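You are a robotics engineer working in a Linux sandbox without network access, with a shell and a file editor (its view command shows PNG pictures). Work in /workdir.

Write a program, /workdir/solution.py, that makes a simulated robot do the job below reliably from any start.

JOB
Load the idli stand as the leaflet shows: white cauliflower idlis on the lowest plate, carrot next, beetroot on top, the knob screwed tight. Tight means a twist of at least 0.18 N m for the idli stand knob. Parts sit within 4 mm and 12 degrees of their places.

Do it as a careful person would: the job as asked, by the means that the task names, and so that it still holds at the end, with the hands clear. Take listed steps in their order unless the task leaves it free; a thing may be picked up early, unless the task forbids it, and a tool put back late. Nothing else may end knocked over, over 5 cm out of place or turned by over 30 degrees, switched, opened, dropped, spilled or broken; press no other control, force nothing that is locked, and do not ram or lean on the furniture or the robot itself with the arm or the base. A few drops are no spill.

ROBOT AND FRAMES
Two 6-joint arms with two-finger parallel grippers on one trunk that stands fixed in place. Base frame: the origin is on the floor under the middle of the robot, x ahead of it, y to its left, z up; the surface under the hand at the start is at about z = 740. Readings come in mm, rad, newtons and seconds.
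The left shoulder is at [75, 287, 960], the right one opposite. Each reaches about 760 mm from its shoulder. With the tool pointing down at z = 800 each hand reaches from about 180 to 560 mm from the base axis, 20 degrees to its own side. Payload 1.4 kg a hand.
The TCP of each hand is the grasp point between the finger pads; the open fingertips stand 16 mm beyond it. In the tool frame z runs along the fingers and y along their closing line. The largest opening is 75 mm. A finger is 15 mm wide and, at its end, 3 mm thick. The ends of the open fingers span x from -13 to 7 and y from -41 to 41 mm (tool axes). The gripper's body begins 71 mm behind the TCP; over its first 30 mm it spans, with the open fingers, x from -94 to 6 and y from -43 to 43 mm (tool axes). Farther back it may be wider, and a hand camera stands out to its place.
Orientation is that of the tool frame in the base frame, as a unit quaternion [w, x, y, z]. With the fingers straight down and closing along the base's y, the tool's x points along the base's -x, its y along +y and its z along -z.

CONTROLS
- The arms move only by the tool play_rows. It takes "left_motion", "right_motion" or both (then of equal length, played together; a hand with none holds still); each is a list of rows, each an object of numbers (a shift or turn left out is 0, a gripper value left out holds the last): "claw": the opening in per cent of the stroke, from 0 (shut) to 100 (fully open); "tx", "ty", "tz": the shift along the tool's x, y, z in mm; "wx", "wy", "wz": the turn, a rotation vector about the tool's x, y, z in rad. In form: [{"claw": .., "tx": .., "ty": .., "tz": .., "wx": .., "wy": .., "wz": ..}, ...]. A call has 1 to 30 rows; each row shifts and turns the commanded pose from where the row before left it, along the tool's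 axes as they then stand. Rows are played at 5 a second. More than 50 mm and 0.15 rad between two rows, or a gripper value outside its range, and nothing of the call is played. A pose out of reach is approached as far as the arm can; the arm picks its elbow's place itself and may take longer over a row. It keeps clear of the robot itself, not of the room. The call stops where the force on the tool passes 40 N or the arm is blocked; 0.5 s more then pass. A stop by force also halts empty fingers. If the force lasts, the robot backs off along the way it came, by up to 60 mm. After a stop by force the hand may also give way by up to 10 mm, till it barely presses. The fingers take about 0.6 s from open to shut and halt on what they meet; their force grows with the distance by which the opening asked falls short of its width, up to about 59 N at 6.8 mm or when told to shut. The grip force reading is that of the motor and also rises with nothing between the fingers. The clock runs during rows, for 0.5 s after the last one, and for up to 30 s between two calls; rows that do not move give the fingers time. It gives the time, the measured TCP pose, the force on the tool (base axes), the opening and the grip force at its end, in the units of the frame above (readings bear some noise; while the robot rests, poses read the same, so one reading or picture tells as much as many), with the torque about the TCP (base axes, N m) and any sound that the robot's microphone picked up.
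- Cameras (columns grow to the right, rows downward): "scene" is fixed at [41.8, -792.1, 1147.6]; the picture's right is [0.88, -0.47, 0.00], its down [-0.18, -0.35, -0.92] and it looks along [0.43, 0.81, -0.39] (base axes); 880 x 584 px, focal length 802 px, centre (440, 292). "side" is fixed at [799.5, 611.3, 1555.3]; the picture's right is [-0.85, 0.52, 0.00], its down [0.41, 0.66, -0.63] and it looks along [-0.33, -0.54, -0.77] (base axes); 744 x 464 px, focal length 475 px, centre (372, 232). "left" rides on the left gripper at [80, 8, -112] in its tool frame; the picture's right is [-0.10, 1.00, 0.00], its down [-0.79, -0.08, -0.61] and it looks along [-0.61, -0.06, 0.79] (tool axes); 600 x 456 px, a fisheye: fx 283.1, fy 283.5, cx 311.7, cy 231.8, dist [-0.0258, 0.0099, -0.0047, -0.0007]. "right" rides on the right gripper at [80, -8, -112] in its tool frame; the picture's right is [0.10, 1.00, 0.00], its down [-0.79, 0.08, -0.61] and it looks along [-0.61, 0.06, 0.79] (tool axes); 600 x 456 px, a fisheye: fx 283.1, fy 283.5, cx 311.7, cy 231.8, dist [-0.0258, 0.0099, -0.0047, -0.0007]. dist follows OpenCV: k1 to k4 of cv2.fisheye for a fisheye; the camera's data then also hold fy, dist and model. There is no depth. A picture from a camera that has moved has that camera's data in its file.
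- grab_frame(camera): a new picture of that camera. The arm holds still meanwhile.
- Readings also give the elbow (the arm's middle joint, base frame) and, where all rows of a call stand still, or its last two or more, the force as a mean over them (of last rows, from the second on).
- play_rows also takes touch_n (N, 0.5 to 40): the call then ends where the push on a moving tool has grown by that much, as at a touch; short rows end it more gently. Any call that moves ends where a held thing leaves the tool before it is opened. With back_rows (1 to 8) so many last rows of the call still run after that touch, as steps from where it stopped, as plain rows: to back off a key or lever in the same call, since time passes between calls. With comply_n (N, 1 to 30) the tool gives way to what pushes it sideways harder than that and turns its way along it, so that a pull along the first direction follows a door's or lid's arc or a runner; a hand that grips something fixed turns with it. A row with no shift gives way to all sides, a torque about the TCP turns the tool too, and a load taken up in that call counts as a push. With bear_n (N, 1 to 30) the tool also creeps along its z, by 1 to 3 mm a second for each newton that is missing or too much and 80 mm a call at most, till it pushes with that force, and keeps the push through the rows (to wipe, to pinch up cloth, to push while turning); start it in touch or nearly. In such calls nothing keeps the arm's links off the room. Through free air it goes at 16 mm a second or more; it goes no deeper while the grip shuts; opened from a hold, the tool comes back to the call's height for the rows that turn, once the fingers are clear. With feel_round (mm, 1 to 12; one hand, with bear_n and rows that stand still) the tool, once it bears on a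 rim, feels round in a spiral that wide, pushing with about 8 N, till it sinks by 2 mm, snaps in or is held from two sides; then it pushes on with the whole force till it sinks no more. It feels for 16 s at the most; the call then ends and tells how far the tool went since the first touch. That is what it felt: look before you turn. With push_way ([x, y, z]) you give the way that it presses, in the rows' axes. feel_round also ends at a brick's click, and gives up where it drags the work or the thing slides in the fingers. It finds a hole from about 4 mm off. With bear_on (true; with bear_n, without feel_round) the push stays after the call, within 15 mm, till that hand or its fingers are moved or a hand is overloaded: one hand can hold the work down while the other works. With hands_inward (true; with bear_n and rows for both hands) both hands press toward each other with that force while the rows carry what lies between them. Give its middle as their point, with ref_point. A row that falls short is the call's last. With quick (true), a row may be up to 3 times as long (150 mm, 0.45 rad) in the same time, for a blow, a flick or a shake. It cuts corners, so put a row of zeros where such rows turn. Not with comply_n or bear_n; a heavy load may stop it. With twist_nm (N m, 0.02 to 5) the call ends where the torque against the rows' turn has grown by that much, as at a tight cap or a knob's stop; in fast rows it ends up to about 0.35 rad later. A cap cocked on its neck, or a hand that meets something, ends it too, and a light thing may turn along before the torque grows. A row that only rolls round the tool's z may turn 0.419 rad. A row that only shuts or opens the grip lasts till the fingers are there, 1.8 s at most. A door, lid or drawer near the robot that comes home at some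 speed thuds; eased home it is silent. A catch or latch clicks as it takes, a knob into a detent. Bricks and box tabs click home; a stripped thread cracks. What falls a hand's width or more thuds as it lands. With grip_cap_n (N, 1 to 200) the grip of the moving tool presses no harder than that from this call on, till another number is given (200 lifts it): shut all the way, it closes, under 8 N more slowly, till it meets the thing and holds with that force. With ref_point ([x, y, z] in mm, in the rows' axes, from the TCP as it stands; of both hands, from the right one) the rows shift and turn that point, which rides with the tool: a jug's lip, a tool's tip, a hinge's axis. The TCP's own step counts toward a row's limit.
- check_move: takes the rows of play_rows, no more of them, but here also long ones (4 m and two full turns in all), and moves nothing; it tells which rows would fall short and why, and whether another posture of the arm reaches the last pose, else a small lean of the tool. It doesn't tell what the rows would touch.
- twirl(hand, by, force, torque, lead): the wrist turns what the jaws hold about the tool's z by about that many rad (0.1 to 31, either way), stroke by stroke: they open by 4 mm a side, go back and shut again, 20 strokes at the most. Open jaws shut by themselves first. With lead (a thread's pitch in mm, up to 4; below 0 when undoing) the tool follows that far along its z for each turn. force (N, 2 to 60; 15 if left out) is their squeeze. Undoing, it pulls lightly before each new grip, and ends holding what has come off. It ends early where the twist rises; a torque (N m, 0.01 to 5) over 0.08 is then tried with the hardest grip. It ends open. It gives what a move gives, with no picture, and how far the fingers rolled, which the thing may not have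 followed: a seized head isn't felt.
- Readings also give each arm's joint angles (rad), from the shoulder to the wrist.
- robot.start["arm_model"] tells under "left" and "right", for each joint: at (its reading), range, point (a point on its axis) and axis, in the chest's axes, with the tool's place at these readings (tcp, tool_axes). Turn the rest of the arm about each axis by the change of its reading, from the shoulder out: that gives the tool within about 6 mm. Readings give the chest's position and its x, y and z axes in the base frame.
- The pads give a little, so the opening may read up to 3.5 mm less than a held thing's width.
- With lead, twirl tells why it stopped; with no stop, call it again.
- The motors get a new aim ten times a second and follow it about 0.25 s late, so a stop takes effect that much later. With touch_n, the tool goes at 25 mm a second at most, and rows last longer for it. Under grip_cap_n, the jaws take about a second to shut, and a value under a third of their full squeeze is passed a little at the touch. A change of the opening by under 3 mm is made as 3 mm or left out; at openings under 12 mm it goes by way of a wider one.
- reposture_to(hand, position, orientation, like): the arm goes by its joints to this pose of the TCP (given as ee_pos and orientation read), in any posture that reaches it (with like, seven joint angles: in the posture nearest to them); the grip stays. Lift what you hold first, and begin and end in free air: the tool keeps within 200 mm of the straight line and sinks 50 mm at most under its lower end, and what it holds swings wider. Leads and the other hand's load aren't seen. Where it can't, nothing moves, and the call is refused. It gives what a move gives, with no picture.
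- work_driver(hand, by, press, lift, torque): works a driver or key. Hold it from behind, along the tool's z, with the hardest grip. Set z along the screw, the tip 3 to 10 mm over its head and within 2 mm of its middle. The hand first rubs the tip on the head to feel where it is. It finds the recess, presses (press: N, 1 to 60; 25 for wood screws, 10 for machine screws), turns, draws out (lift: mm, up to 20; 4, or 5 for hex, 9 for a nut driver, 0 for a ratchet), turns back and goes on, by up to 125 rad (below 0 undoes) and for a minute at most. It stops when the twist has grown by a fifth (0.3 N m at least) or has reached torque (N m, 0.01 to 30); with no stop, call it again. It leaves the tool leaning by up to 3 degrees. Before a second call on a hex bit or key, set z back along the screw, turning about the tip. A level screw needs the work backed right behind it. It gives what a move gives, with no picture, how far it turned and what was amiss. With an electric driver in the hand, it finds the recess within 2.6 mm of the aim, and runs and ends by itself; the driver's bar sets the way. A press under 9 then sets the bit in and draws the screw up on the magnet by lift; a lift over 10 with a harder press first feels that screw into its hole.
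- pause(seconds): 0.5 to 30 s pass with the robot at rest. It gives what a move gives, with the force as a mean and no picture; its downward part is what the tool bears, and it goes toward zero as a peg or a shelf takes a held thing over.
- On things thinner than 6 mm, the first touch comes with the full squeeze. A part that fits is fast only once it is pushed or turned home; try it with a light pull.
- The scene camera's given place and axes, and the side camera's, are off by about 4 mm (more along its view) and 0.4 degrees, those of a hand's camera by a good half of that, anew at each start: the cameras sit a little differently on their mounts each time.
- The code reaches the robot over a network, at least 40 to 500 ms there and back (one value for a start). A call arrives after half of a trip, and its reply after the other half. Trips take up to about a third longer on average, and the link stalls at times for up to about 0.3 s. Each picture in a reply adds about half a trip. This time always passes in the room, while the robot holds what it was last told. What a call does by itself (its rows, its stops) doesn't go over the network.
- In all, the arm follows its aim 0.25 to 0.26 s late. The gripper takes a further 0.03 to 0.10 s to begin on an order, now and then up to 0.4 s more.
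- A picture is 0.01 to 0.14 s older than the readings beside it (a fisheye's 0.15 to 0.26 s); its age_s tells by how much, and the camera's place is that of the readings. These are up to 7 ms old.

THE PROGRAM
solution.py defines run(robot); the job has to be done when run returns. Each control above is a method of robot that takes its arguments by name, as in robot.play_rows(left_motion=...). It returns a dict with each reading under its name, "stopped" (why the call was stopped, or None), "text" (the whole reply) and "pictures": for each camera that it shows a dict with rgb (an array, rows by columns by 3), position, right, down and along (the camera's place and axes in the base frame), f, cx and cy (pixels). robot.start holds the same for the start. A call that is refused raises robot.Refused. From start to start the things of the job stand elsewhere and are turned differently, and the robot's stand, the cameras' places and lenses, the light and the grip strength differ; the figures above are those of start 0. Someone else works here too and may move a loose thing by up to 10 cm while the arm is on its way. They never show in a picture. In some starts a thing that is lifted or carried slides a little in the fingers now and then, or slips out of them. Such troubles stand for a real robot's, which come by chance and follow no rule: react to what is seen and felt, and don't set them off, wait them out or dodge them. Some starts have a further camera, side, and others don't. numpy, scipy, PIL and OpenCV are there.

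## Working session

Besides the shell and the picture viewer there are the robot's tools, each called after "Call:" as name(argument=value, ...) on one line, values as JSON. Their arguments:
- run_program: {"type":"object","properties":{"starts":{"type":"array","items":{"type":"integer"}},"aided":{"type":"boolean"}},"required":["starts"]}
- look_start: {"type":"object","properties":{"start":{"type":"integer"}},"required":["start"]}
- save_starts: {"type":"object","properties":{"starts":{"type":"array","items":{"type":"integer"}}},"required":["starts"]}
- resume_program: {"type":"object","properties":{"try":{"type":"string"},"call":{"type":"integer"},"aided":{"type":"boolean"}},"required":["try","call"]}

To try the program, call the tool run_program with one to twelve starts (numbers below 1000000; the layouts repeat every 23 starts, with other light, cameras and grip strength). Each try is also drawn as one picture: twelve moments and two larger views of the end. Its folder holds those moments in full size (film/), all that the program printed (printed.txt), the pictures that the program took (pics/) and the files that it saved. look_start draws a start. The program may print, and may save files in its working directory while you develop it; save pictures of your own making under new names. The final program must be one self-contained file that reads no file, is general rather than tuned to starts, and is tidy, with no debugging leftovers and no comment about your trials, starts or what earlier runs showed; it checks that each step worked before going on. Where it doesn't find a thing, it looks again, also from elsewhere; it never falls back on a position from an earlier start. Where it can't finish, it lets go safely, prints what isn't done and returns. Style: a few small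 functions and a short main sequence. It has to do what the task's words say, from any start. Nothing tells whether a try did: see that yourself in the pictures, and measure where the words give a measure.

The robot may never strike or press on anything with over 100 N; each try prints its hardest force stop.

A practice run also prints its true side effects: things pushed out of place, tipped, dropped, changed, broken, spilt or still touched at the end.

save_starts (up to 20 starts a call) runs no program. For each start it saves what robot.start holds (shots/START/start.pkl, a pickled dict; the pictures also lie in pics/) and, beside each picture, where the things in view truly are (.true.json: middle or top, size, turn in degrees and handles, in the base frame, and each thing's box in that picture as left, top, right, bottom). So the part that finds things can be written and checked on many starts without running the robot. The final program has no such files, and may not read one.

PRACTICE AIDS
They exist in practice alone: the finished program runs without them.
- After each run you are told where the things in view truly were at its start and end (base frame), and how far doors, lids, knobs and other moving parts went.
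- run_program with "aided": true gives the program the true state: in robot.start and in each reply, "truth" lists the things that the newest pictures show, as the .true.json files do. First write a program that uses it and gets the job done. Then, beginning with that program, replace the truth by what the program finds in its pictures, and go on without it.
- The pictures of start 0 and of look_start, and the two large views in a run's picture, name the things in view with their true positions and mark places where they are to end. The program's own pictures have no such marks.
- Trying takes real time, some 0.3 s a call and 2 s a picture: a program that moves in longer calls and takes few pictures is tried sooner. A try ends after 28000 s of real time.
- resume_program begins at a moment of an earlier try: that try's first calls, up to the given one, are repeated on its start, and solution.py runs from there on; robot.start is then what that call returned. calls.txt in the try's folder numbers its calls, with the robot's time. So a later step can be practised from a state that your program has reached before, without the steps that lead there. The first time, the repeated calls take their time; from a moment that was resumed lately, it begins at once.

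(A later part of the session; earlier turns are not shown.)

```bash
cd /workdir && wc -l src/*.py && cat src/a_head.py src/b_kin.py src/c_view.py
```

```text
   45 src/a_head.py
  104 src/b_kin.py
  276 src/c_view.py
  228 src/d_map.py
  184 src/e_arm.py
  105 src/f_plan.py
   56 src/f_seek.py
  296 src/g_hold.py
  289 src/h_job.py
 1583 total
"""Load the idli stand: spacers, plates and idlis in the leaflet's order, then the knob.

Lengths are in mm and angles in rad. The motors' readings are several degrees off, so all planning
is done in a map that the hand cameras build together with an estimate of each arm's errors.
"""
from collections import Counter, namedtuple
from contextlib import suppress
from functools import partial
from itertools import product

import cv2
import numpy as np
from scipy import ndimage
from scipy.linalg import block_diag
from scipy.spatial import cKDTree
from scipy.spatial.transform import Rotation

TABLE = 740.0
AHEAD, UP = np.eye(3)[[0, 2]]
DEG = np.pi / 180
QUARTER = np.pi / 2

# The parts in the leaflet's order. An idli goes by its colour.
COLOURS = ('white', 'carrot', 'beetroot')
PARTS = ['foot', *(name for colour in COLOURS for name in ['spacer', 'plate'] + 4 * [colour]), 'spacer', 'knob']

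# Outline of each kind of thing on the table: radius, height, half thickness (0 for a flat ring).
SHAPES = {'plate': (81.2, 754.0, 0), 'foot': (61.2, 742.5, 0), 'idli': (26.4, 757.4, 13.6),
          'knob': (16.2, 765.0, 6.0), 'spacer': (11.3, 755.0, 0),
          'fallen knob': (25.0, 758.5, 0), 'fallen spacer': (13.5, 755.0, 0)}
TOPS = {'plate': 768.0, 'foot': 752.0, 'idli': 771.0, 'knob': 772.0, 'spacer': 756.0,
        'fallen knob': 775.0, 'fallen spacer': 762.0}
FALLEN = {'fallen knob': 'knob', 'fallen spacer': 'spacer'}  # parts that lie on their sides
ROD_TOP, FIRST_SEAT, KNOB_HEIGHT = 911.0, 750.0, 924.0
STACKED = {'spacer': 16.0, 'plate': 28.0, 'knob': 38.0}  # how much higher a part makes the stack


class Trouble(Exception):
    """A step did not work, but may be tried again."""


class Stuck(Exception):
    """The job cannot be finished."""


# ---------------------------------------------------------------- geometry of the arms

LOW = np.array([-2.583, -1.536, 0.55, -1.536, 0.035, -2.059])
HIGH = np.array([3.019, 2.059, 3.054, 1.536, 3.107, 2.059])
UPPER_ARM, FOREARM, FOREARM_BEND, WRIST, HAND = 264.0, 252.25, 0.2402, 74.0, np.array([44.0, 0, 166.3])


def rot(axis, angle):
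    """Turn about the x, y or z axis (0, 1, 2)."""
    i, j, R = (axis + 1) % 3, (axis + 2) % 3, np.eye(3)
    R[i, i] = R[j, j] = np.cos(angle)
    R[j, i] = np.sin(angle)
    R[i, j] = -R[j, i]
    return R


def turn(vector):
    return cv2.Rodrigues(np.array(vector, float))[0]


def turn_of(R):
    return Rotation.from_matrix(R).as_rotvec()


def wrap(angle, period=2 * np.pi):
    return (angle + period / 2) % period - period / 2


def ring(n):
    angles = np.arange(n) * 2 * np.pi / n
    return np.c_[np.cos(angles), np.sin(angles), np.zeros(n)]


def grid(spans, counts):
    """All points of an even grid around zero."""
    lines = [np.linspace(-span, span, n) for span, n in zip(spans, counts)]
    return np.stack(np.meshgrid(*lines), -1).reshape(-1, len(lines))


def apart(a, b):
    """Distance on the table."""
    return np.hypot(a[0] - b[0], a[1] - b[1])


def bearing(a, b):
    """Direction on the table from a to b."""
    return np.arctan2(b[1] - a[1], b[0] - a[0])


def tool(heading, lean=0.0):
    """Fingers down, the camera's side toward heading and raised by lean."""
    return rot(2, heading) @ rot(1, -lean) @ np.diag([1.0, -1.0, -1.0])


def shoulder(side):
    return np.array([60.0, 300.0 * side, 960.0])


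def forward(side, q):
    """The tool's place and axes, and the places of the joints between shoulder and hand."""
    R = rot(2, -side * q[0])
    joints = [shoulder(side) + 20 * R[:, 0]]
    for pitch, length in zip(np.cumsum(q[1:4]) - [0, FOREARM_BEND, 0], (UPPER_ARM, FOREARM, WRIST)):
        joints.append(joints[-1] + length * (R @ [np.sin(pitch), 0, np.cos(pitch)]))
    R = R @ rot(1, q[1:4].sum()) @ rot(0, -side * (q[4] - np.pi / 2)) @ rot(2, -side * q[5])
    return joints[-1] + R @ HAND, R, joints


def inverse(side, p, R):
    """Joint angles for a pose of the tool; the elbow is stretched where it is too far."""
    w = p - R @ HAND - shoulder(side)
    azimuth = np.arctan2(w[1], w[0])
    M = rot(2, -azimuth) @ R
    pitch, yaw = np.arctan2(M[0, 2], M[2, 2]) % (2 * np.pi), -np.arcsin(np.clip(M[1, 2], -1, 1))
    N = (rot(1, pitch) @ rot(0, yaw)).T @ M
    r, h = np.hypot(w[0], w[1]) - 20 - WRIST * np.sin(pitch), w[2] - WRIST * np.cos(pitch)
    bend = np.arccos(np.clip((r * r + h * h - UPPER_ARM ** 2 - FOREARM ** 2) / (2 * UPPER_ARM * FOREARM), -1, 1))
    lift = np.arctan2(r, h) - np.arctan2(FOREARM * np.sin(bend), UPPER_ARM + FOREARM * np.cos(bend))
    elbow = bend + FOREARM_BEND
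    return np.array([-side * azimuth, lift, elbow, pitch - lift - elbow, np.pi / 2 - side * yaw,
                     -side * np.arctan2(N[1, 0], N[0, 0])])


def leeway(q):
    """How far the joints are from their limits."""
    return min((q - LOW).min(), (HIGH - q).min())


def limited(q):
    """The nearest angles that the joints can take."""
    return np.clip(q, LOW + 0.02, HIGH - 0.02)


def weight_torques(side, q, load):
    """Rough torque (N m) of the arm's own weight and a load (N) on its four middle joints."""
    p, R, joints = forward(side, q)
    masses = [(1.3, (joints[0] + joints[1]) / 2), (1.0, (joints[1] + joints[2]) / 2), (0.6, joints[3]),
              (0.7, p - R @ [44, 0, 110]), (load / 9.8, p)]
    swung = rot(2, -side * q[0])
    axes = [swung[:, 1]] * 3 + [-side * (swung @ rot(1, q[1:4].sum()))[:, 0]]
    moments = [sum(m * (c - joint) for m, c in masses[i:]) for i, joint in enumerate(joints)]
    return np.array([9.8e-3 * (m[0] * a[1] - m[1] * a[0]) for m, a in zip(moments, axes)])


# ---------------------------------------------------------------- pictures

# For each kind, the band of radii that is not green and the band around it that is, in shares of its radius.
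BANDS = {'plate': (0.5, 0.92, 1.06, 1.25), 'foot': (0.4, 0.9, 1.08, 1.3), 'idli': (0, 0.8, 1.2, 1.5),
         'knob': (0, 0.8, 1.3, 1.7), 'spacer': (0.55, 0.95, 1.3, 1.9),
         'fallen knob': (0, 0.55, 0.9, 1.2), 'fallen spacer': (0, 0.6, 1.1, 1.6)}
# The steam holes of a plate whose square hole lies along the axes, and its cups.
DOTS = np.concatenate([np.array([[56, 0, 1], [65.6, 6.8, 1], [65.6, -6.8, 1], [73.6, 0, 1], [72.2, 14, 1],
                                 [72.2, -14, 1]]) @ rot(2, k * np.pi / 2) for k in range(4)])
CUPS = 48.5 * ring(8)[1::2] + 4 * UP


def island(mask, width):
    """The largest part of a mask that is at least that wide and does not reach its border."""
    wide = cv2.morphologyEx(np.uint8(mask), cv2.MORPH_OPEN, cv2.getStructuringElement(cv2.MORPH_ELLIPSE, (width, width)))
    labels = ndimage.label(np.pad(wide, 1, constant_values=1))[0][1:-1, 1:-1]
    return labels == 2 + np.bincount(labels.ravel(), minlength=3)[2:].argmax()


class Sighting:
    """A thing as fitted in one picture: quality is the share of its outline that fits, seen the share in view."""

    def __init__(self, kind, c, cov, quality=1.0, seen=1.0, axes=None):
        self.name, self.kind, self.c, self.cov = kind, kind, c, cov + 0.2 ** 2 * np.eye(3)
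        self.quality, self.seen, self.axes = quality, seen, axes


class View:
    """A hand camera's picture, with the camera's place t and axes R in the map."""

    def __init__(self, picture, mount, gap, load):
        self.lens, (self.t, self.R) = picture, mount
        self.rgb = cv2.GaussianBlur(picture['rgb'].astype(np.float32), (0, 0), 0.6)
        self.beside_fingers = self.free = self.beside_gripper(gap)
        if load is not None:
            self.free = cv2.fillConvexPoly(self.free.copy(), cv2.convexHull(np.int32(self.project(load))), 0)
        red, green, blue = cv2.split(self.rgb)
        other = (2 * red + blue) / 3
        ratio = (cv2.GaussianBlur(other, (0, 0), 0.7) + 2) / (cv2.GaussianBlur(green, (0, 0), 0.7) + 2)
        table = (self.beside_fingers > 0) & (ratio < 0.92) & (ratio > 0.6) & (blue > 0.62 * green) & (green > 45) & (red < green)
        usual, self.level = (np.median(ratio[table]), np.median(green[table])) if table.sum() > 200 else (0.8, 150)
        self.hue = ratio / usual - 1
        self.tint = (other - usual * green) / self.level
        self.grey = green / self.level
        dark = np.clip((0.45 - self.grey) / 0.1, 0, 1) * (self.hue > -0.08)
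        self.solid = np.maximum(np.clip((self.hue - 0.04) / 0.08, 0, 1), dark).astype(np.float32)
        self.black = self.solid * np.clip((0.8 - self.grey) / 0.2, 0, 1)
        self.spots = cKDTree(np.r_[self.dark_spots(), [[-99, -99]]])

    def project(self, points):
        X, lens = (np.asarray(points) - self.t) @ self.R, self.lens
        r = np.hypot(X[..., 0], X[..., 1]) + 1e-9
        angle = np.minimum(np.arctan2(r, X[..., 2]), 1.5)
        scale = angle * np.polyval([*lens['dist'][::-1], 1], angle * angle) / r
        return np.stack([lens['f'] * scale * X[..., 0] + lens['cx'], lens['fy'] * scale * X[..., 1] + lens['cy']], -1)

    @staticmethod
    def at(image, pixels):
        """The image's values at these pixels."""
        flat = np.asarray(pixels, np.float32).reshape(len(pixels), -1, 2)
        values = cv2.remap(image, flat[..., 0], flat[..., 1], cv2.INTER_LINEAR)
        return values.reshape(pixels.shape[:-1] + image.shape[2:])

    def beside_gripper(self, gap):
        """1 where the picture shows the room, 0 on the gripper and the lens's dark border."""
        mask = np.zeros(self.rgb.shape[:2], np.uint8)
        finger = np.array([[7, 0, 16], [7, 3, 16], [7, 7, -5], [7, 29, -48], [7, 29, -64], [-90, 20, -64],
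                           [-90, -1, -64], [-5, 0, 16]]) + [0, gap / 2, 0]
        body = [[7, y, -56] for y in np.linspace(-44, 44, 5)] + [[7, 44, -200], [7, -44, -200]]
        for part in (finger, finger * [1, -1, 1], body):
            cv2.fillPoly(mask, [np.int32(self.project(part))], 1)
        rows, columns = np.indices(mask.shape)
        mask[np.hypot(columns - self.lens['cx'], rows - self.lens['cy']) > 1.04 * self.lens['f']] = 1
        mask[[0, -1]] = mask[:, [0, -1]] = 1
        return 1 - cv2.dilate(mask, np.ones((7, 7), np.uint8)).astype(np.float32)

    def outline(self, kind, c):
        """Points on the outline that such a thing has with its middle at c."""
        radius, _, half = SHAPES[kind]
        circle = ring(96 if radius > 40 else 40)
        if kind != 'idli':  # a drum: its lower rim where the wall shows, else its upper one
            hidden = np.tanh(6 * (circle @ (c - self.t) + radius) / np.linalg.norm(c - self.t))
            return c + radius * circle + half * np.outer(hidden, UP)
        size = np.array([radius, radius, half])
        eye = (self.t - c) / size
        distance = np.linalg.norm(eye)
        eye = eye / distance
        across = np.cross(eye, [0.3, 0.9, 0])
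        across /= np.linalg.norm(across)
        rim = circle @ np.array([across, np.cross(eye, across), eye])
        return c + size * (eye / distance + np.sqrt(max(1 - distance ** -2, 0.01)) * rim)

    @staticmethod
    def normals(pixels):
        """The outward directions of a closed line of pixels."""
        along = np.roll(pixels, -1, 0) - np.roll(pixels, 1, 0)
        normals = np.c_[along[:, 1], -along[:, 0]] / (np.linalg.norm(along, axis=1)[:, None] + 1e-9)
        return normals * np.sign(np.sum(normals * (pixels - pixels.mean(0))))

    def edges(self, kind, c, reach):
        """Where the thing gives way to the ground near its expected outline: pixels, normals, found, in view."""
        pixels = self.project(self.outline(kind, c))
        normals, steps = self.normals(pixels), np.arange(-reach - 3, reach + 3.01, 0.5)
        rays = pixels[:, None] + steps[:, None] * normals[:, None]
        value, thing = (-self.grey, self.black) if kind == 'knob' else (self.tint, self.solid)
        value, ground, free = self.at(value, rays), 1 - self.at(thing, rays), self.at(self.free, rays) > 0.5
        drop = value[:, 4:-8] + value[:, 5:-7] - value[:, 7:-5] - value[:, 8:-4]
        i, k = np.arange(len(rays)), np.argmax(drop * (0.05 + ground[:, 12:]) * (1.05 - ground[:, 3:-9]), 1)
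        for _ in range(2):
            k = np.clip(k, 1, drop.shape[1] - 2)
            k += np.argmax([drop[i, k - 1], drop[i, k], drop[i, k + 1]], 0) - 1
        k = np.clip(k, 1, drop.shape[1] - 2)
        before, peak, after = drop[i, k - 1], drop[i, k], drop[i, k + 1]
        offset = steps[k + 6] + 0.5 * np.clip(0.5 * (before - after) / np.minimum(before - 2 * peak + after, -1e-6), -1, 1)
        seen = free[:, len(steps) // 2]
        found = seen & free[i, k + 6] & (ground[i, k + 12] > 0.4) & (peak > 0.03)
        return pixels + offset[:, None] * normals, normals, found, seen

    def fit(self, kind, guess, rough=6.0, slack=6.0):
        """Fit the outline from a guess that is about rough off on the table and slack in height."""
        c = np.array(guess, float)
        scale = self.lens['f'] / np.linalg.norm(c - self.t)
        for reach in (np.clip(round(rough * scale), 4, 16), 4, 3):
            pixels, normals, found, seen = self.edges(kind, c, reach)
            if found.mean() < 0.25:
                return None
            for tolerance in (reach / 2, reach / 4, 0.6, 0.6):
                errors = [np.sum((self.project(self.outline(kind, c + d)) - pixels) * normals, 1) for d in 0.1 * np.eye(4, 3)]
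                error = errors.pop()
                J = 10 * (errors - error).T
                weights = found / (1 + (error / tolerance) ** 2) ** 2
                c -= np.linalg.solve(J.T @ (weights[:, None] * J) + np.diag([1e-3, 1e-3, slack ** -2]),
                                     J.T @ (weights * error) + UP * (c - guess) / slack ** 2)
            if np.linalg.norm(c - guess) > 3 * (rough + slack):
                return None
        good = found & (abs(error) < 1 + 0.01 * SHAPES[kind][0] * scale)
        if good.mean() < 0.25:
            return None
        J = np.c_[J, np.ones(len(J))][good]
        cov = np.linalg.inv(J.T @ J * 100 / len(good) + np.diag([1e-4, 1e-4, 1e-4, 0.4 ** -2]))[:3, :3]
        return Sighting(kind, c, cov, good.sum() / max(seen.sum(), 1), seen.mean())

    def fallen(self, kind, guess):
        """A sighting of a knob or a spacer that lies on its side near the guess, or None."""
        cells = np.r_[guess[:2], 759] + grid([36, 36, 0], (73, 73, 1)).reshape(73, 73, 3)
        solid, black, grey, free = (self.at(m, self.project(cells)) for m in (self.solid, self.black, self.grey, self.free))
        head = island((black > 0.5) | (free < 0.5), 13)
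        steel = island((solid - black > 0.5) | (free < 0.5), 7 if head.any() else 11)
        if kind == 'fallen knob' and 400 < head.sum() < 1100 and 50 < steel.sum() < 300:
            c, collar = cells[head].mean(0), cells[steel].mean(0)
            yaw, fits = bearing(collar, c), 15 < apart(collar, c) < 23
        elif kind == 'fallen spacer' and not head.any() and 160 < steel.sum() < 380:
            along_y, along_x = np.gradient(grey)
            stripes = (along_x + 1j * along_y)[ndimage.binary_erosion(steel, iterations=3)] ** 2  # they run along its axis
            c, yaw = cells[steel].mean(0), np.angle(-stripes.sum()) / 2
            fits = abs(stripes.sum()) > 0.75 * abs(stripes).sum() and 13 < np.ptp(cells[steel] @ rot(2, yaw)[:, 0]) < 21
        else:
            return None
        c, around = np.r_[c[:2], SHAPES[kind][1]], self.project(c + 1.4 * SHAPES[kind][0] * ring(24))
        if fits and self.at(self.solid * self.free, around).mean() < 0.13 and apart(c, self.t) < self.t[2] - c[2]:
            return Sighting(kind, c, 4 * np.eye(3) + np.outer(c - self.t, c - self.t) / 100, axes=rot(2, yaw))
        return None

    def inside(self, image, c, radius):
        """The image's median over a level disc, or None where the disc is mostly hidden."""
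        pixels = self.project(c + np.concatenate([radius * k * ring(12) for k in (0.3, 0.65, 1)]))
        free = self.at(self.free, pixels) > 0.5
        return np.median(self.at(image, pixels)[free], 0) if free.mean() > 0.5 else None

    def colour(self, c, radius=15):
        """'white', 'carrot', 'beetroot', 'dark' or 'green' around c; None where hidden."""
        rgb = self.inside(self.rgb, c, radius)
        if rgb is None:
            return None
        red, green, blue = rgb / self.level
        if red > 1.5 * green and blue > 0.9 * green:
            return 'beetroot'
        if red > 1.15 * green and blue < 0.75 * green:
            return 'carrot'
        if self.inside(self.solid, c, radius) < 0.5:
            return 'green'
        return 'dark' if green < 0.6 else 'white'

    def guesses(self, searched, step=2.5):
        """Places where a disc stands out from the green, for each searched (kind, height)."""
        span = min(1.9 * (self.t[2] - TABLE), 480)
        line, height = np.arange(-span, span, step), 754.0
        cells = np.stack([*np.meshgrid(self.t[0] + line, self.t[1] + line), np.full((len(line),) * 2, height)], -1)
        pixels = self.project(cells)
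        free = self.at(self.free, pixels)
        solid = self.at(self.solid, pixels) * free
        for kind, z in searched:
            bands, least = BANDS[kind], 0.3 if kind == 'spacer' else 0.5
            shrink = (self.t[2] - z) / (self.t[2] - height)
            if shrink < 0.35:
                continue
            radius = SHAPES[kind][0] / shrink / step
            n = int(radius * bands[3]) + 1
            distance = np.hypot(*np.mgrid[-n:n + 1, -n:n + 1]) / radius
            discs = [np.float32((distance >= a) & (distance <= b)) for a, b in (bands[:2], bands[2:])]
            shown, filled = ([cv2.filter2D(m, -1, d / d.sum(), borderType=0) for d in discs] for m in (free, solid))
            score = (filled[0] / (shown[0] + 0.02) - filled[1] / (shown[1] + 0.02)) * (np.minimum(*shown) > 0.35)
            for c in cells[(score > least) & (score == ndimage.maximum_filter(score, int(1.2 * radius) | 1))]:
                yield kind, self.t + (c - self.t) * shrink

    def sightings(self, expected, searched, slack):
        """The things that show well, from the expected (kind, place) and from a search of the picture."""
        found = []
        for i, (kind, guess) in enumerate([*expected, *self.guesses(searched)]):
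            radius, _, half = SHAPES[kind]
            if any(apart(guess, s.c) < SHAPES[s.kind][0] for s in found) or apart(guess, self.t) > 2.2 * (self.t[2] - guess[2]):
                continue
            s = self.fallen(kind, guess) if kind in FALLEN else self.fit(kind, guess, 4 + 0.08 * radius, slack)
            if s and (s.quality < 0.7 or s.seen < 0.5):
                s = s if i < len(expected) and s.quality > 0.55 and s.seen > 0.3 and apart(s.c, guess) < 6 else None
            if kind == 'plate':
                s = self.level_plate(s.c if s else guess, 1.5 if s else 7.5) or s
            if s and abs(s.c[2] - guess[2]) < 2.5 * slack:
                colour = self.colour(s.c + 0.6 * half * UP, 0.6 * radius)
                if colour in {'idli': COLOURS, 'knob': ('dark', 'white')}.get(kind, [colour]):
                    s.name = colour if kind == 'idli' else kind
                    found.append(s)
        self.raw = found  #dev
        for s in found: s.t, s.R = self.t, self.R  #dev
        return found

    def locate(self, rims, span):
        """The level shift that puts these closed lines on the best edges, whatever is behind, and how good those are."""
        image = (np.log(self.rgb + 20) @ [[0, 0, 1.5], [1, 3, -1.5], [0, -3, 0]]).astype(np.float32)
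        points, shift = np.concatenate(rims), np.zeros(3)
        normals = 1.2 * np.concatenate([self.normals(self.project(rim)) for rim in rims])
        for reach in (span, 0.7):
            shifts = shift + grid([reach, reach, 0], (25, 25, 1))
            pixels = self.project(points + shifts[:, None])
            step = np.linalg.norm(self.at(image, pixels - normals) - self.at(image, pixels + normals), axis=-1)
            free = self.at(self.beside_fingers, pixels)
            score = (free * np.tanh(step / 0.25)).sum(1) / (free.sum(1) + 4)
            shift = shifts[score.argmax()]
        return shift, score.max()

    def dark_spots(self):
        """The middles of the small dark spots in the picture."""
        around = cv2.morphologyEx(self.grey, cv2.MORPH_CLOSE, cv2.getStructuringElement(cv2.MORPH_ELLIPSE, (13, 13)))
        depth = cv2.GaussianBlur(1 - self.grey / (around + 0.05), (0, 0), 1.2) * self.beside_fingers
        labels, _ = ndimage.label((depth > 0.17) & (depth > 0.6 * cv2.dilate(depth, np.ones((7, 7), np.uint8))))
        small = [i + 1 for i, box in enumerate(ndimage.find_objects(labels)) if max(labels[box].shape) < 13]
        return np.reshape(ndimage.center_of_mass(depth, labels, small), (-1, 2))[:, ::-1]

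    def plate(self, c, axes, guesses, spread):
        """A sighting of a plate by its steam holes, or None.

        The guesses are shifts and turns from c and axes; spread tells how large these usually are."""
        def holes(x):
            turns = Rotation.from_rotvec(x[..., 3:]).as_matrix() @ axes
            return self.project(c + x[..., None, :3] + DOTS @ turns.swapaxes(-1, -2))
        x = guesses[np.minimum(self.spots.query(holes(guesses), distance_upper_bound=6)[0], 6).sum(1).argmin()]
        for tolerance in (3, 3, 2, 2, 1.5, 1, 1):
            pixels = holes(x + np.r_[np.diag(spread) / 100, [np.zeros(6)]])
            errors, nearest = self.spots.query(pixels[-1])
            weights = np.repeat(1 / (1 + (errors / tolerance) ** 2) ** 2, 2)
            J = 100 * (pixels[:-1] - pixels[-1]).reshape(6, -1)
            cov = np.linalg.inv(J * weights @ J.T + 0.2 * np.eye(6))
            x = x + spread * (cov @ (J @ (weights * (self.spots.data[nearest] - pixels[-1]).ravel()) - 0.2 * x / spread))
        if (errors < 1.2).sum() >= 10:
            return Sighting('plate', c + x[:3], (cov * np.outer(spread, spread))[:3, :3], axes=turn(x[3:]) @ axes)
        return None

    def level_plate(self, c, span):
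        """A sighting of a level plate within span of c, however it is turned; None where its holes do not show."""
        if np.linalg.norm(c - self.t) > 320 or self.inside(self.grey, c, 60) is None:
            return None
        count = round(span / 1.5) + 1
        return self.plate(c, np.eye(3), grid([span, span, 0, 0, 0, QUARTER / 2], (count, count, 1, 1, 1, 41)),
                          np.array([6, 6, 6, 0.01, 0.01, 1]))
```

```bash
cd /workdir && cat src/d_map.py src/e_arm.py
```

```text
# ---------------------------------------------------------------- the map and the arms' errors

# An arm's errors: joint offsets, what is left of them near the present posture, bending under weight,
# shift and tilt of its mount, shift and turn of its camera, and the way in which it strays when stretched.
OFFSET, LOCAL, BENDING, SHIFT, TILT, CAMERA_SHIFT, CAMERA_TURN, STRAY = map(
    slice, (0, 6, 12, 16, 19, 21, 24, 27), (6, 12, 16, 19, 21, 24, 27, 30))
PASSING = np.r_[LOCAL, STRAY]  # these hold only near the posture in which they were measured
USUAL_ERRORS = np.r_[0, 0.008, np.zeros(10), 0.0008, 0.0005, 0.008, 0.012, 0, 0, -3, 0, -0.018, 0, 0, -2, np.zeros(6)]
ERROR_SPREAD = np.r_[0.008, 0.01, 0.01, 0.055, 0.04, 0.055, 0.002, 0.0015, 0.0015, 0.004, 0.004, 0.005,
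                     0.0006, 0.0012, 0.004, 0.01, 14, 7, 5, 0.005, 0.008, 2.5, 2.5, 3, 0.004, 0.004, 0.002,
                     0.6, 0.6, 0.15]
ERRORS = len(USUAL_ERRORS)
CELL = 4.0
CELLS = np.stack(np.meshgrid(np.arange(140, 760, CELL), np.arange(-640, 640, CELL), [TABLE], indexing='ij'), -1)[:, :, 0]
OUTWARD = np.array([[1, 0, 0], [0, 1, 0], [0, -1, 0]])  # ahead, left and right


class Thing:
    """A thing in the map."""

    def __init__(self, world, name):
        self.world, self.name, self.kind = world, name, 'idli' if name in COLOURS else name
        self.slot = np.arange(len(world.x), len(world.x) + 3)
        self.sightings, self.last_seen, self.yaw, self.failed_headings = 0, -1, None, []

    @property
    def c(self):
        return self.world.x[self.slot]

    @property
    def in_view(self):
        """Whether the newest picture shows it."""
        return self.last_seen == self.world.looks

    def yaw_after(self, start, end):
        """Its yaw once a hand that took it at one heading has turned to another."""
        return end if self.yaw is None else self.yaw + end - start

    def doubt(self, heading):
        """Note that it could not be taken at this heading, so that it is looked at again."""
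        self.sightings = min(self.sightings - 1, 2)
        self.failed_headings.append(heading)

    def note(self, sighting, counts):
        self.sightings, self.last_seen = self.sightings + counts, self.world.looks
        if sighting.axes is not None:
            yaw = np.arctan2(sighting.axes[1, 0], sighting.axes[0, 0])
            self.yaw = yaw if self.yaw is None or self.kind in FALLEN else self.yaw + wrap(yaw - self.yaw, QUARTER)


class World:
    """A Kalman filter over both arms' errors and the places of the things."""

    def __init__(self):
        self.x, self.P = np.tile(USUAL_ERRORS, 2), np.diag(np.tile(ERROR_SPREAD, 2) ** 2)
        self.things, self.looks, self.todo = [], 0, [*PARTS, 'tightening']
        self.bare = np.zeros(CELLS.shape[:2])  # above zero where the table shows
        self.extent = np.array([620.0, 400, 400])  # how far outward nothing stands but the job's things
        self.site = self.stand = None  # the stand's place of work; once it is there, its foot or top plate
        self.seat, self.filled = FIRST_SEAT, []  # the top of the stack on the rod; the top plate's cups in use

    def loose(self, *names):
        """The well-seen things with these names that lie on the table, the nearest to the site first."""
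        things = [t for t in self.things if t.name in names and t.sightings > 1 and t is not self.stand]
        return things if self.site is None else sorted(things, key=lambda t: apart(t.c, self.site))

    @property
    def stand_lost(self):
        """Whether the stand is gone from its place, or has yet to be seen there again."""
        return self.stand and not (self.stand in self.things and self.stand.sightings)

    def missing(self):
        """The names of the parts that are still needed and not in the map."""
        lost = [self.stand.name] if self.stand_lost else []
        found = [FALLEN.get(t.name, t.name) for t in self.loose(*PARTS, *FALLEN)]
        return Counter(n for n in self.todo if n in PARTS) - Counter(found) + Counter(lost)

    def cup(self, index):
        """The middle of an idli that sits in this cup of the top plate."""
        return self.stand.c + rot(2, self.stand.yaw) @ CUPS[index]

    def add(self, name, c, spread=(60, 60, 0.5)):
        thing = Thing(self, name)
        self.x, self.P = np.r_[self.x, c], np.pad(self.P, (0, 3))
        self.P[thing.slot, thing.slot] = np.square(spread)
        self.things.append(thing)
        return thing

    def forget(self, thing):
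        self.things = [t for t in self.things if t is not thing]

    def loosen(self, thing, spread):
        """Allow for the thing having been nudged."""
        self.P[thing.slot[:2], thing.slot[:2]] += spread ** 2

    def fade(self, slot, keep, spread):
        """Forget part of what is known about these states."""
        self.x[slot] *= keep
        self.P[slot] *= keep
        self.P[:, slot] *= keep
        self.P[slot, slot] += (1 - keep ** 2) * spread ** 2

    def compare(self, pairs, arm, view, sway, blur):
        """For (thing, sighting) pairs: how they differ, how that depends on the state, and its noise."""
        H, noise = np.zeros((3 * len(pairs), len(self.x))), np.zeros((3 * len(pairs),) * 2)
        for i, (thing, s) in enumerate(pairs):
            rows = slice(3 * i, 3 * i + 3)
            H[rows, arm.slot] = -sway[:3] - np.cross(sway[3:].T, s.c - view.t).T
            H[rows, thing.slot] = np.eye(3)
            noise[rows, rows] = s.cov * blur ** 2
        return np.ravel([s.c - thing.c for thing, s in pairs]), H, noise

    def correct(self, difference, H, noise):
        gain = np.linalg.solve(H @ self.P @ H.T + noise, H @ self.P).T
        self.x = self.x + gain @ difference
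        self.P = self.P - gain @ H @ self.P
        self.P = (self.P + self.P.T) / 2

    def pair_up(self, sightings, reach):
        """Pair sightings with known things within reach, by the shift on which most of them agree."""
        near = [(t, s) for s in sightings for t in self.things if t.name == s.name and np.linalg.norm(t.c - s.c) < reach]
        offsets = np.reshape([(s.c - t.c)[:2] for t, s in near], (-1, 2))
        gaps = np.linalg.norm(offsets - np.r_[[[0, 0]], offsets][:, None], axis=2)
        gaps = gaps[np.argmax((gaps < 18).sum(1) + 2 * (np.arange(len(gaps)) == 0))]
        pairs = {}
        for i in gaps.argsort():
            thing, s = near[i]
            if gaps[i] < 40 and thing not in pairs and s not in pairs.values():
                pairs[thing] = s
        return list(pairs.items())

    def agreeing(self, pairs, compare):
        """The pairs without those that disagree with the others or with what is known."""
        pairs = list(pairs)
        while pairs:
            difference, H, noise = compare(pairs)
            W = np.linalg.inv(H @ self.P @ H.T + noise)
            pulls = (W @ difference).reshape(-1, 3)
            misfits = [p @ np.linalg.solve(W[3 * i:3 * i + 3, 3 * i:3 * i + 3], p) for i, p in enumerate(pulls)]
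            if max(misfits) < 25:
                break
            pairs.pop(np.argmax(misfits))
        return pairs

    def find(self, arm, view, sway):
        """The sightings in a picture, and the (kind, height) that it was searched for."""
        lift = sway[2] + np.cross(sway[3:].T, 150 * view.R[:, 2])[:, 2]
        slack = 4 + 2 * np.sqrt(lift @ self.P[np.ix_(arm.slot, arm.slot)] @ lift)
        searched = [(kind, SHAPES[kind][1]) for kind in SHAPES if kind not in FALLEN or FALLEN[kind] in self.missing()]
        if self.stand and self.stand.kind == 'plate':
            searched.insert(0, ('plate', self.stand.c[2]))
        expected = sorted(((t.kind, t.c) for t in self.things), key=lambda e: (-SHAPES[e[0]][0], -e[1][2]))
        return [s for s in view.sightings(expected, searched, slack) if distances(s.c).min() < CELL], searched

    def take_in(self, arm, view, blur):
        """Correct the map by a picture; with a blur above 1 only roughly."""
        view.t, view.R, sway = arm.camera()
        sightings, searched = self.find(arm, view, sway)
        compare = partial(self.compare, arm=arm, view=view, sway=sway, blur=blur)
        pairs = self.pair_up(sightings, 35 if blur == 1 else 110)
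        if 2 * len(self.agreeing(pairs, compare)) < sum(apart(t.c, s.c) < 15 for t, s in pairs):
            self.P[arm.slot, arm.slot] += (0.2 * ERROR_SPREAD) ** 2  # it is the arm that is off, not the things
            dev.log('   doubt arm', [s.c - t.c for t, s in pairs])  #dev
        unmoved, owners = dict(self.agreeing(pairs, compare)), {s: t for t, s in pairs}
        for s in sightings:
            if s.quality > 0.8 and s.seen > 0.6 and owners.get(s) not in unmoved:
                if s in owners:
                    self.loosen(owners[s], 30)
                    dev.log('   nudged', s.name, s.c - owners[s].c)  #dev
                else:
                    heights = [SHAPES[s.kind][1], *(z for kind, z in searched if kind == s.kind)]
                    height = min(heights, key=lambda z: abs(z - s.c[2]))
                    pairs.append((self.add(s.name, [*s.c[:2], height]), s))
        pairs = self.agreeing(pairs, compare)
        if pairs:
            self.correct(*compare(pairs))
        for thing, s in pairs:
            thing.note(s, blur == 1)
            if thing.sightings > 2:
                self.extent = np.maximum(self.extent, OUTWARD @ thing.c + SHAPES[thing.kind][0] + [25, 90, 90])
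        view.t, view.R, _ = arm.camera()
        self.prune(view)
        view.pairs = pairs  #dev

    def prune(self, view):
        """Forget things where the picture shows bare green or another thing."""
        shown = [t for t in self.things if t.in_view]
        for thing in self.things:
            radius = SHAPES[thing.kind][0]
            if thing not in shown:
                replaced = any(apart(t.c, thing.c) < 0.7 * (radius + SHAPES[t.kind][0]) for t in shown)
                cover = view.inside(view.solid, thing.c, 0.8 * radius)
                gone = cover is not None and cover < 0.1 and apart(thing.c, view.t) < view.t[2] - TABLE
                if replaced or gone:
                    self.forget(thing)
                    dev.log('   pruned', thing.name, thing.c, thing.sightings, replaced)  #dev
        if self.stand and self.stand not in self.things:
            self.follow_stand()

    def follow_stand(self):
        """If the stand shows elsewhere, take that for its place."""
        for thing in self.things:
            if thing.name == self.stand.name and abs(thing.c[2] - self.stand.c[2]) < 12:
                thing.yaw = self.stand.yaw if thing.yaw is None else thing.yaw
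                self.stand = thing

    def note_table(self, view):
        """Vote for each cell of the table on whether it is bare but for the steel parts; newer pictures count for more."""
        pixels = view.project(CELLS)
        shown = (np.linalg.norm(CELLS - view.t, axis=-1) < 2.2 * (view.t[2] - TABLE)) & (view.at(view.free, pixels) > 0.5)
        green = (abs(view.at(view.hue, pixels) + 0.02) < 0.08) & (view.at(view.grey, pixels) > 0.45)
        self.bare = np.where(shown, 0.75 * self.bare + green - 0.5, self.bare)
        for thing in self.things:
            if thing.kind != 'idli' and thing.sightings > 1:
                self.bare[distances(thing.c) < SHAPES[thing.kind][0] + 8] = 2

    def room(self):
        """For each cell, how far the bare table reaches around it."""
        patches = ndimage.label(self.bare <= 0)[0]
        taken = (patches > 0) & (np.bincount(patches.ravel())[patches] > 150)  # smaller ones are what the parts hid
        return CELL * ndimage.distance_transform_edt(np.pad(~taken, 1))[1:-1, 1:-1]


def distances(c):
    """From each cell of the table to c."""
    return np.hypot(CELLS[..., 0] - c[0], CELLS[..., 1] - c[1])


# ---------------------------------------------------------------- moving an arm

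FRICTION = np.array([0.003, 0.012, 0.008, 0.008, 0.008, 0.0065])  # how far each joint trails its aim
PLAY = np.array([0.0027, 0, 0, 0, 0.001, 0.0012])  # of the gears that no weight holds to one side
STIFFNESS = 1000 * np.array([80, 80, 80, 10, 10, 10])  # N mm per rad
PAD = np.array([0.0, 0.0, 9.0])  # where the fingers hold things, in the tool's axes


class Arm:
    """One arm. Poses are those of its pads in the map; q is what the motors read, aim what they are told."""

    def __init__(self, robot, name, world):
        self.robot, self.name, self.world = robot, name, world
        self.side = 1 if name == 'left' else -1
        self.slot = np.arange(ERRORS) + (ERRORS if name == 'right' else 0)
        self.q = self.aim = self.q_looked = np.delete(robot.start[name + '_joint angles'], 2)
        self.play, self.friction, self.weight, self.held = np.zeros(6), FRICTION, 0.0, None
        self.note(robot.start)
        p, R, _ = forward(self.side, self.q)
        camera = robot.start['pictures'][name]
        axes = Rotation.from_matrix(np.transpose([camera[k] for k in ('right', 'down', 'along')])).as_matrix()
        self.mount = R.T @ (camera['position'] - p) - PAD, R.T @ axes

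    def pass_through(self, q):
        self.q, self.play = q, np.clip(self.play + q - self.q, -PLAY, PLAY)

    def note(self, reply):
        """Take over the readings of a reply."""
        self.pass_through(np.delete(reply[self.name + '_joint angles'], 2))
        self.gap, self.twist = reply[self.name + '_finger_gap'], reply[self.name + '_wrist_torque'][2]
        self.reply = reply  #dev

    def overreach(self, q):
        """By how much a nearly stretched arm falls short, as far as the shift of its mount points outward."""
        outward = self.world.x[self.slot[SHIFT]][:2] @ [np.cos(q[0]), -self.side * np.sin(q[0])]
        return max(outward - 30 * max(q[2] - 0.45, 0), 0)

    def pose(self, q=None, errors=None):
        """Where the pads truly are, and the tool's axes, when the motors read q."""
        e = self.world.x[self.slot] if errors is None else errors
        q = self.q if q is None else q
        true = q + e[OFFSET] + e[LOCAL] - np.clip(self.play + q - self.q, -PLAY, PLAY)
        true[1:5] += e[BENDING] * weight_torques(self.side, q, self.weight)
        p, R, _ = forward(self.side, true)
        tilt, base = turn([*e[TILT], 0]), shoulder(self.side)
        return base + e[SHIFT] + self.overreach(q) * (e[STRAY] - AHEAD) + tilt @ (p + R @ PAD - base), tilt @ R

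    def solve(self, p, R):
        """What the motors have to read for this pose."""
        e, base, overreach = self.world.x[self.slot], shoulder(self.side), 0
        tilt = turn([*e[TILT], 0])
        for _ in range(8):
            way = p - R @ PAD - base - e[SHIFT] - overreach * (e[STRAY] - AHEAD)
            q = inverse(self.side, base + way @ tilt, tilt.T @ R) - e[OFFSET] - e[LOCAL]
            q[1:5] -= e[BENDING] * weight_torques(self.side, q, self.weight)
            overreach, before = self.overreach(q), overreach
            if abs(overreach - before) < 0.1:
                break
        return q + np.clip(self.play + 5 * (q - self.q + self.play), -PLAY, PLAY)

    def reach(self, c):
        """How far from the shoulder a place lies."""
        return apart(c, shoulder(self.side))

    def levers(self, q):
        """How the tool moves with each joint: a row a joint."""
        return np.array([forward(self.side, q + d)[0] - forward(self.side, q - d)[0] for d in np.eye(6) / 200]) * 100

    def sag(self, q):
        """How far the aim has to lead for the soft joints to bear the load."""
        return self.weight * self.levers(q)[:, 2] / STIFFNESS

    def camera_on_hand(self, e):
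        return self.mount[0] + e[CAMERA_SHIFT], turn(e[CAMERA_TURN]) @ self.mount[1]

    def camera(self):
        """The camera's place and axes, and how both sway with each of the arm's errors."""
        def place(e):
            (p, R), (t, S) = self.pose(errors=e), self.camera_on_hand(e)
            return p + R @ t, R @ S
        errors = self.world.x[self.slot]
        t, R = place(errors)
        sway = [np.r_[u - t, turn_of(S @ R.T)] for u, S in map(place, errors + np.diag(ERROR_SPREAD / 100))]
        return t, R, np.array(sway).T * 100 / ERROR_SPREAD

    def look(self):
        """Take a picture and correct the map by it."""
        world, picture = self.world, self.robot.grab_frame(camera=self.name)['pictures'][self.name]
        world.fade(self.slot[PASSING], 0.9 * np.exp(-np.linalg.norm(self.q - self.q_looked)), ERROR_SPREAD[PASSING])
        self.q_looked, world.looks = self.q, world.looks + 1
        t, R = self.camera_on_hand(world.x[self.slot])
        view = View(picture, (t + PAD, R), self.gap, self.held.hull() + PAD if self.held else None)
        doubt = np.sqrt(np.diag(world.P)[self.slot[OFFSET]]).max()
        for blur in (10, 4, 1) if doubt > 0.015 else (1,):
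            world.take_in(self, view, blur)
        world.note_table(view)
        if self.held:
            self.held.measure(view, *self.pose())
        dev.looked(self, view)  #dev
        return view

    def jump(self, q):
        """Go to these readings by the joints, which also makes the aim known again."""
        p, R, _ = forward(self.side, q)
        orientation = np.roll(Rotation.from_matrix(R).as_quat(), 1).tolist()
        try:
            self.note(self.robot.reposture_to(hand=self.name, position=p.tolist(), orientation=orientation))
            self.aim = q
        except self.robot.Refused:
            self.aim = self.q

    def play_rows(self, aims, claw=None, **options):
        """Send the motors through these aims, a row for each."""
        for start in range(0, len(aims), 30):
            rows, (p, R, _) = [], forward(self.side, self.aim)
            for aim in aims[start:start + 30]:
                next_p, next_R, _ = forward(self.side, aim)
                step = np.r_[R.T @ (next_p - p), turn_of(R.T @ next_R)]
                rows.append(dict(zip(('tx', 'ty', 'tz', 'wx', 'wy', 'wz'), step.tolist())))
                p, R = next_p, next_R
            if claw is not None:
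                rows[0]['claw'] = claw
            reply = self.robot.play_rows(**{self.name + '_motion': rows}, **options)
            if len(rows) > 6 and not reply['stopped']:
                for passed in aims[start:start + len(rows) - 3]:
                    self.pass_through(passed + np.clip(self.q - passed, -FRICTION, FRICTION))
            self.aim = aim
            self.note(reply)
            self.check(reply['stopped'])

    def check(self, stopped):
        """Raise Trouble if a move was stopped or the load is gone."""
        if stopped:
            self.jump(self.q)
        if self.held and self.gap < self.held.width - 4:
            load, self.held, self.weight = self.held, None, 0.0
            raise Trouble(f'the {load.kind} slipped out of the fingers')
        if stopped:
            raise Trouble(stopped)

    def follow(self, path, step=40.0):
        """Go through these readings in rows no longer than step, leading each joint by its friction."""
        aims, q, aim = [], self.q, self.aim
        lead = np.clip(self.aim - self.q - self.sag(self.q), -2.5 * self.friction, 2.5 * self.friction)
        for goal in path:
            way, far = np.sign(goal - q), abs(goal - q)
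            needed = way * np.where(far > 0.015, self.friction, np.maximum(self.friction, way * lead))
            lead = np.where(far > 0.001, needed, np.clip(lead, -0.7 * self.friction, 0.7 * self.friction))
            change = np.clip(goal + lead + self.sag(goal), LOW, HIGH) - aim
            poses = [forward(self.side, aim + k * change) for k in np.linspace(0, 1, 5)]
            size = max(max(np.linalg.norm(b[0] - a[0]) / step, np.linalg.norm(turn_of(a[1].T @ b[1])) / 0.135)
                       for a, b in zip(poses, poses[1:]))
            aims += [aim + k * change for k in np.linspace(0, 1, int(4 * size) + 2)[1:]]
            q, aim = goal, aim + change
        self.play_rows(aims + aims[-1:])
        trailing = np.clip(way * (aim - self.q - self.sag(self.q)), 0.4 * FRICTION, 2 * FRICTION)
        self.friction = self.friction + 0.2 * (far > 0.04) * (trailing - self.friction)

    def line(self, p, R):
        """Move straight to p, slowing down toward it."""
        way = p - self.pose()[0]
        path = [self.solve(p - share ** 2 * way, R) for share in np.linspace(1, 0, 5 + int(np.linalg.norm(way) / 25))[1:]]
        if min(map(leeway, path)) < -0.02:
            raise Trouble('a pose is out of reach')
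        self.follow(path, 38)

    def settle(self, p, R, within=1.2, height=1.8):
        """Nudge the tool until it is at the pose; the last bit with the wrist, which moves most finely."""
        for _ in range(6):
            at, axes = self.pose()
            dev.log('   settle', at - p, turn_of(axes @ R.T) / DEG)  #dev
            if abs(at[2] - p[2]) > height or apart(at, p) > 3 + within or np.linalg.norm(turn_of(axes.T @ R)) > 0.02:
                self.follow([self.solve(p, R)])
            elif apart(at, p) > within:
                nudge = np.linalg.solve(self.levers(self.q)[3:5, :2].T, (p - at)[:2])
                self.follow([self.q + np.r_[0, 0, 0, nudge, 0]])
            else:
                return

    def grip(self, opening, **options):
        """Open or shut the fingers to this width."""
        self.play_rows([self.aim], claw=float(np.clip(opening / 0.75, 0, 100)), **options)
```

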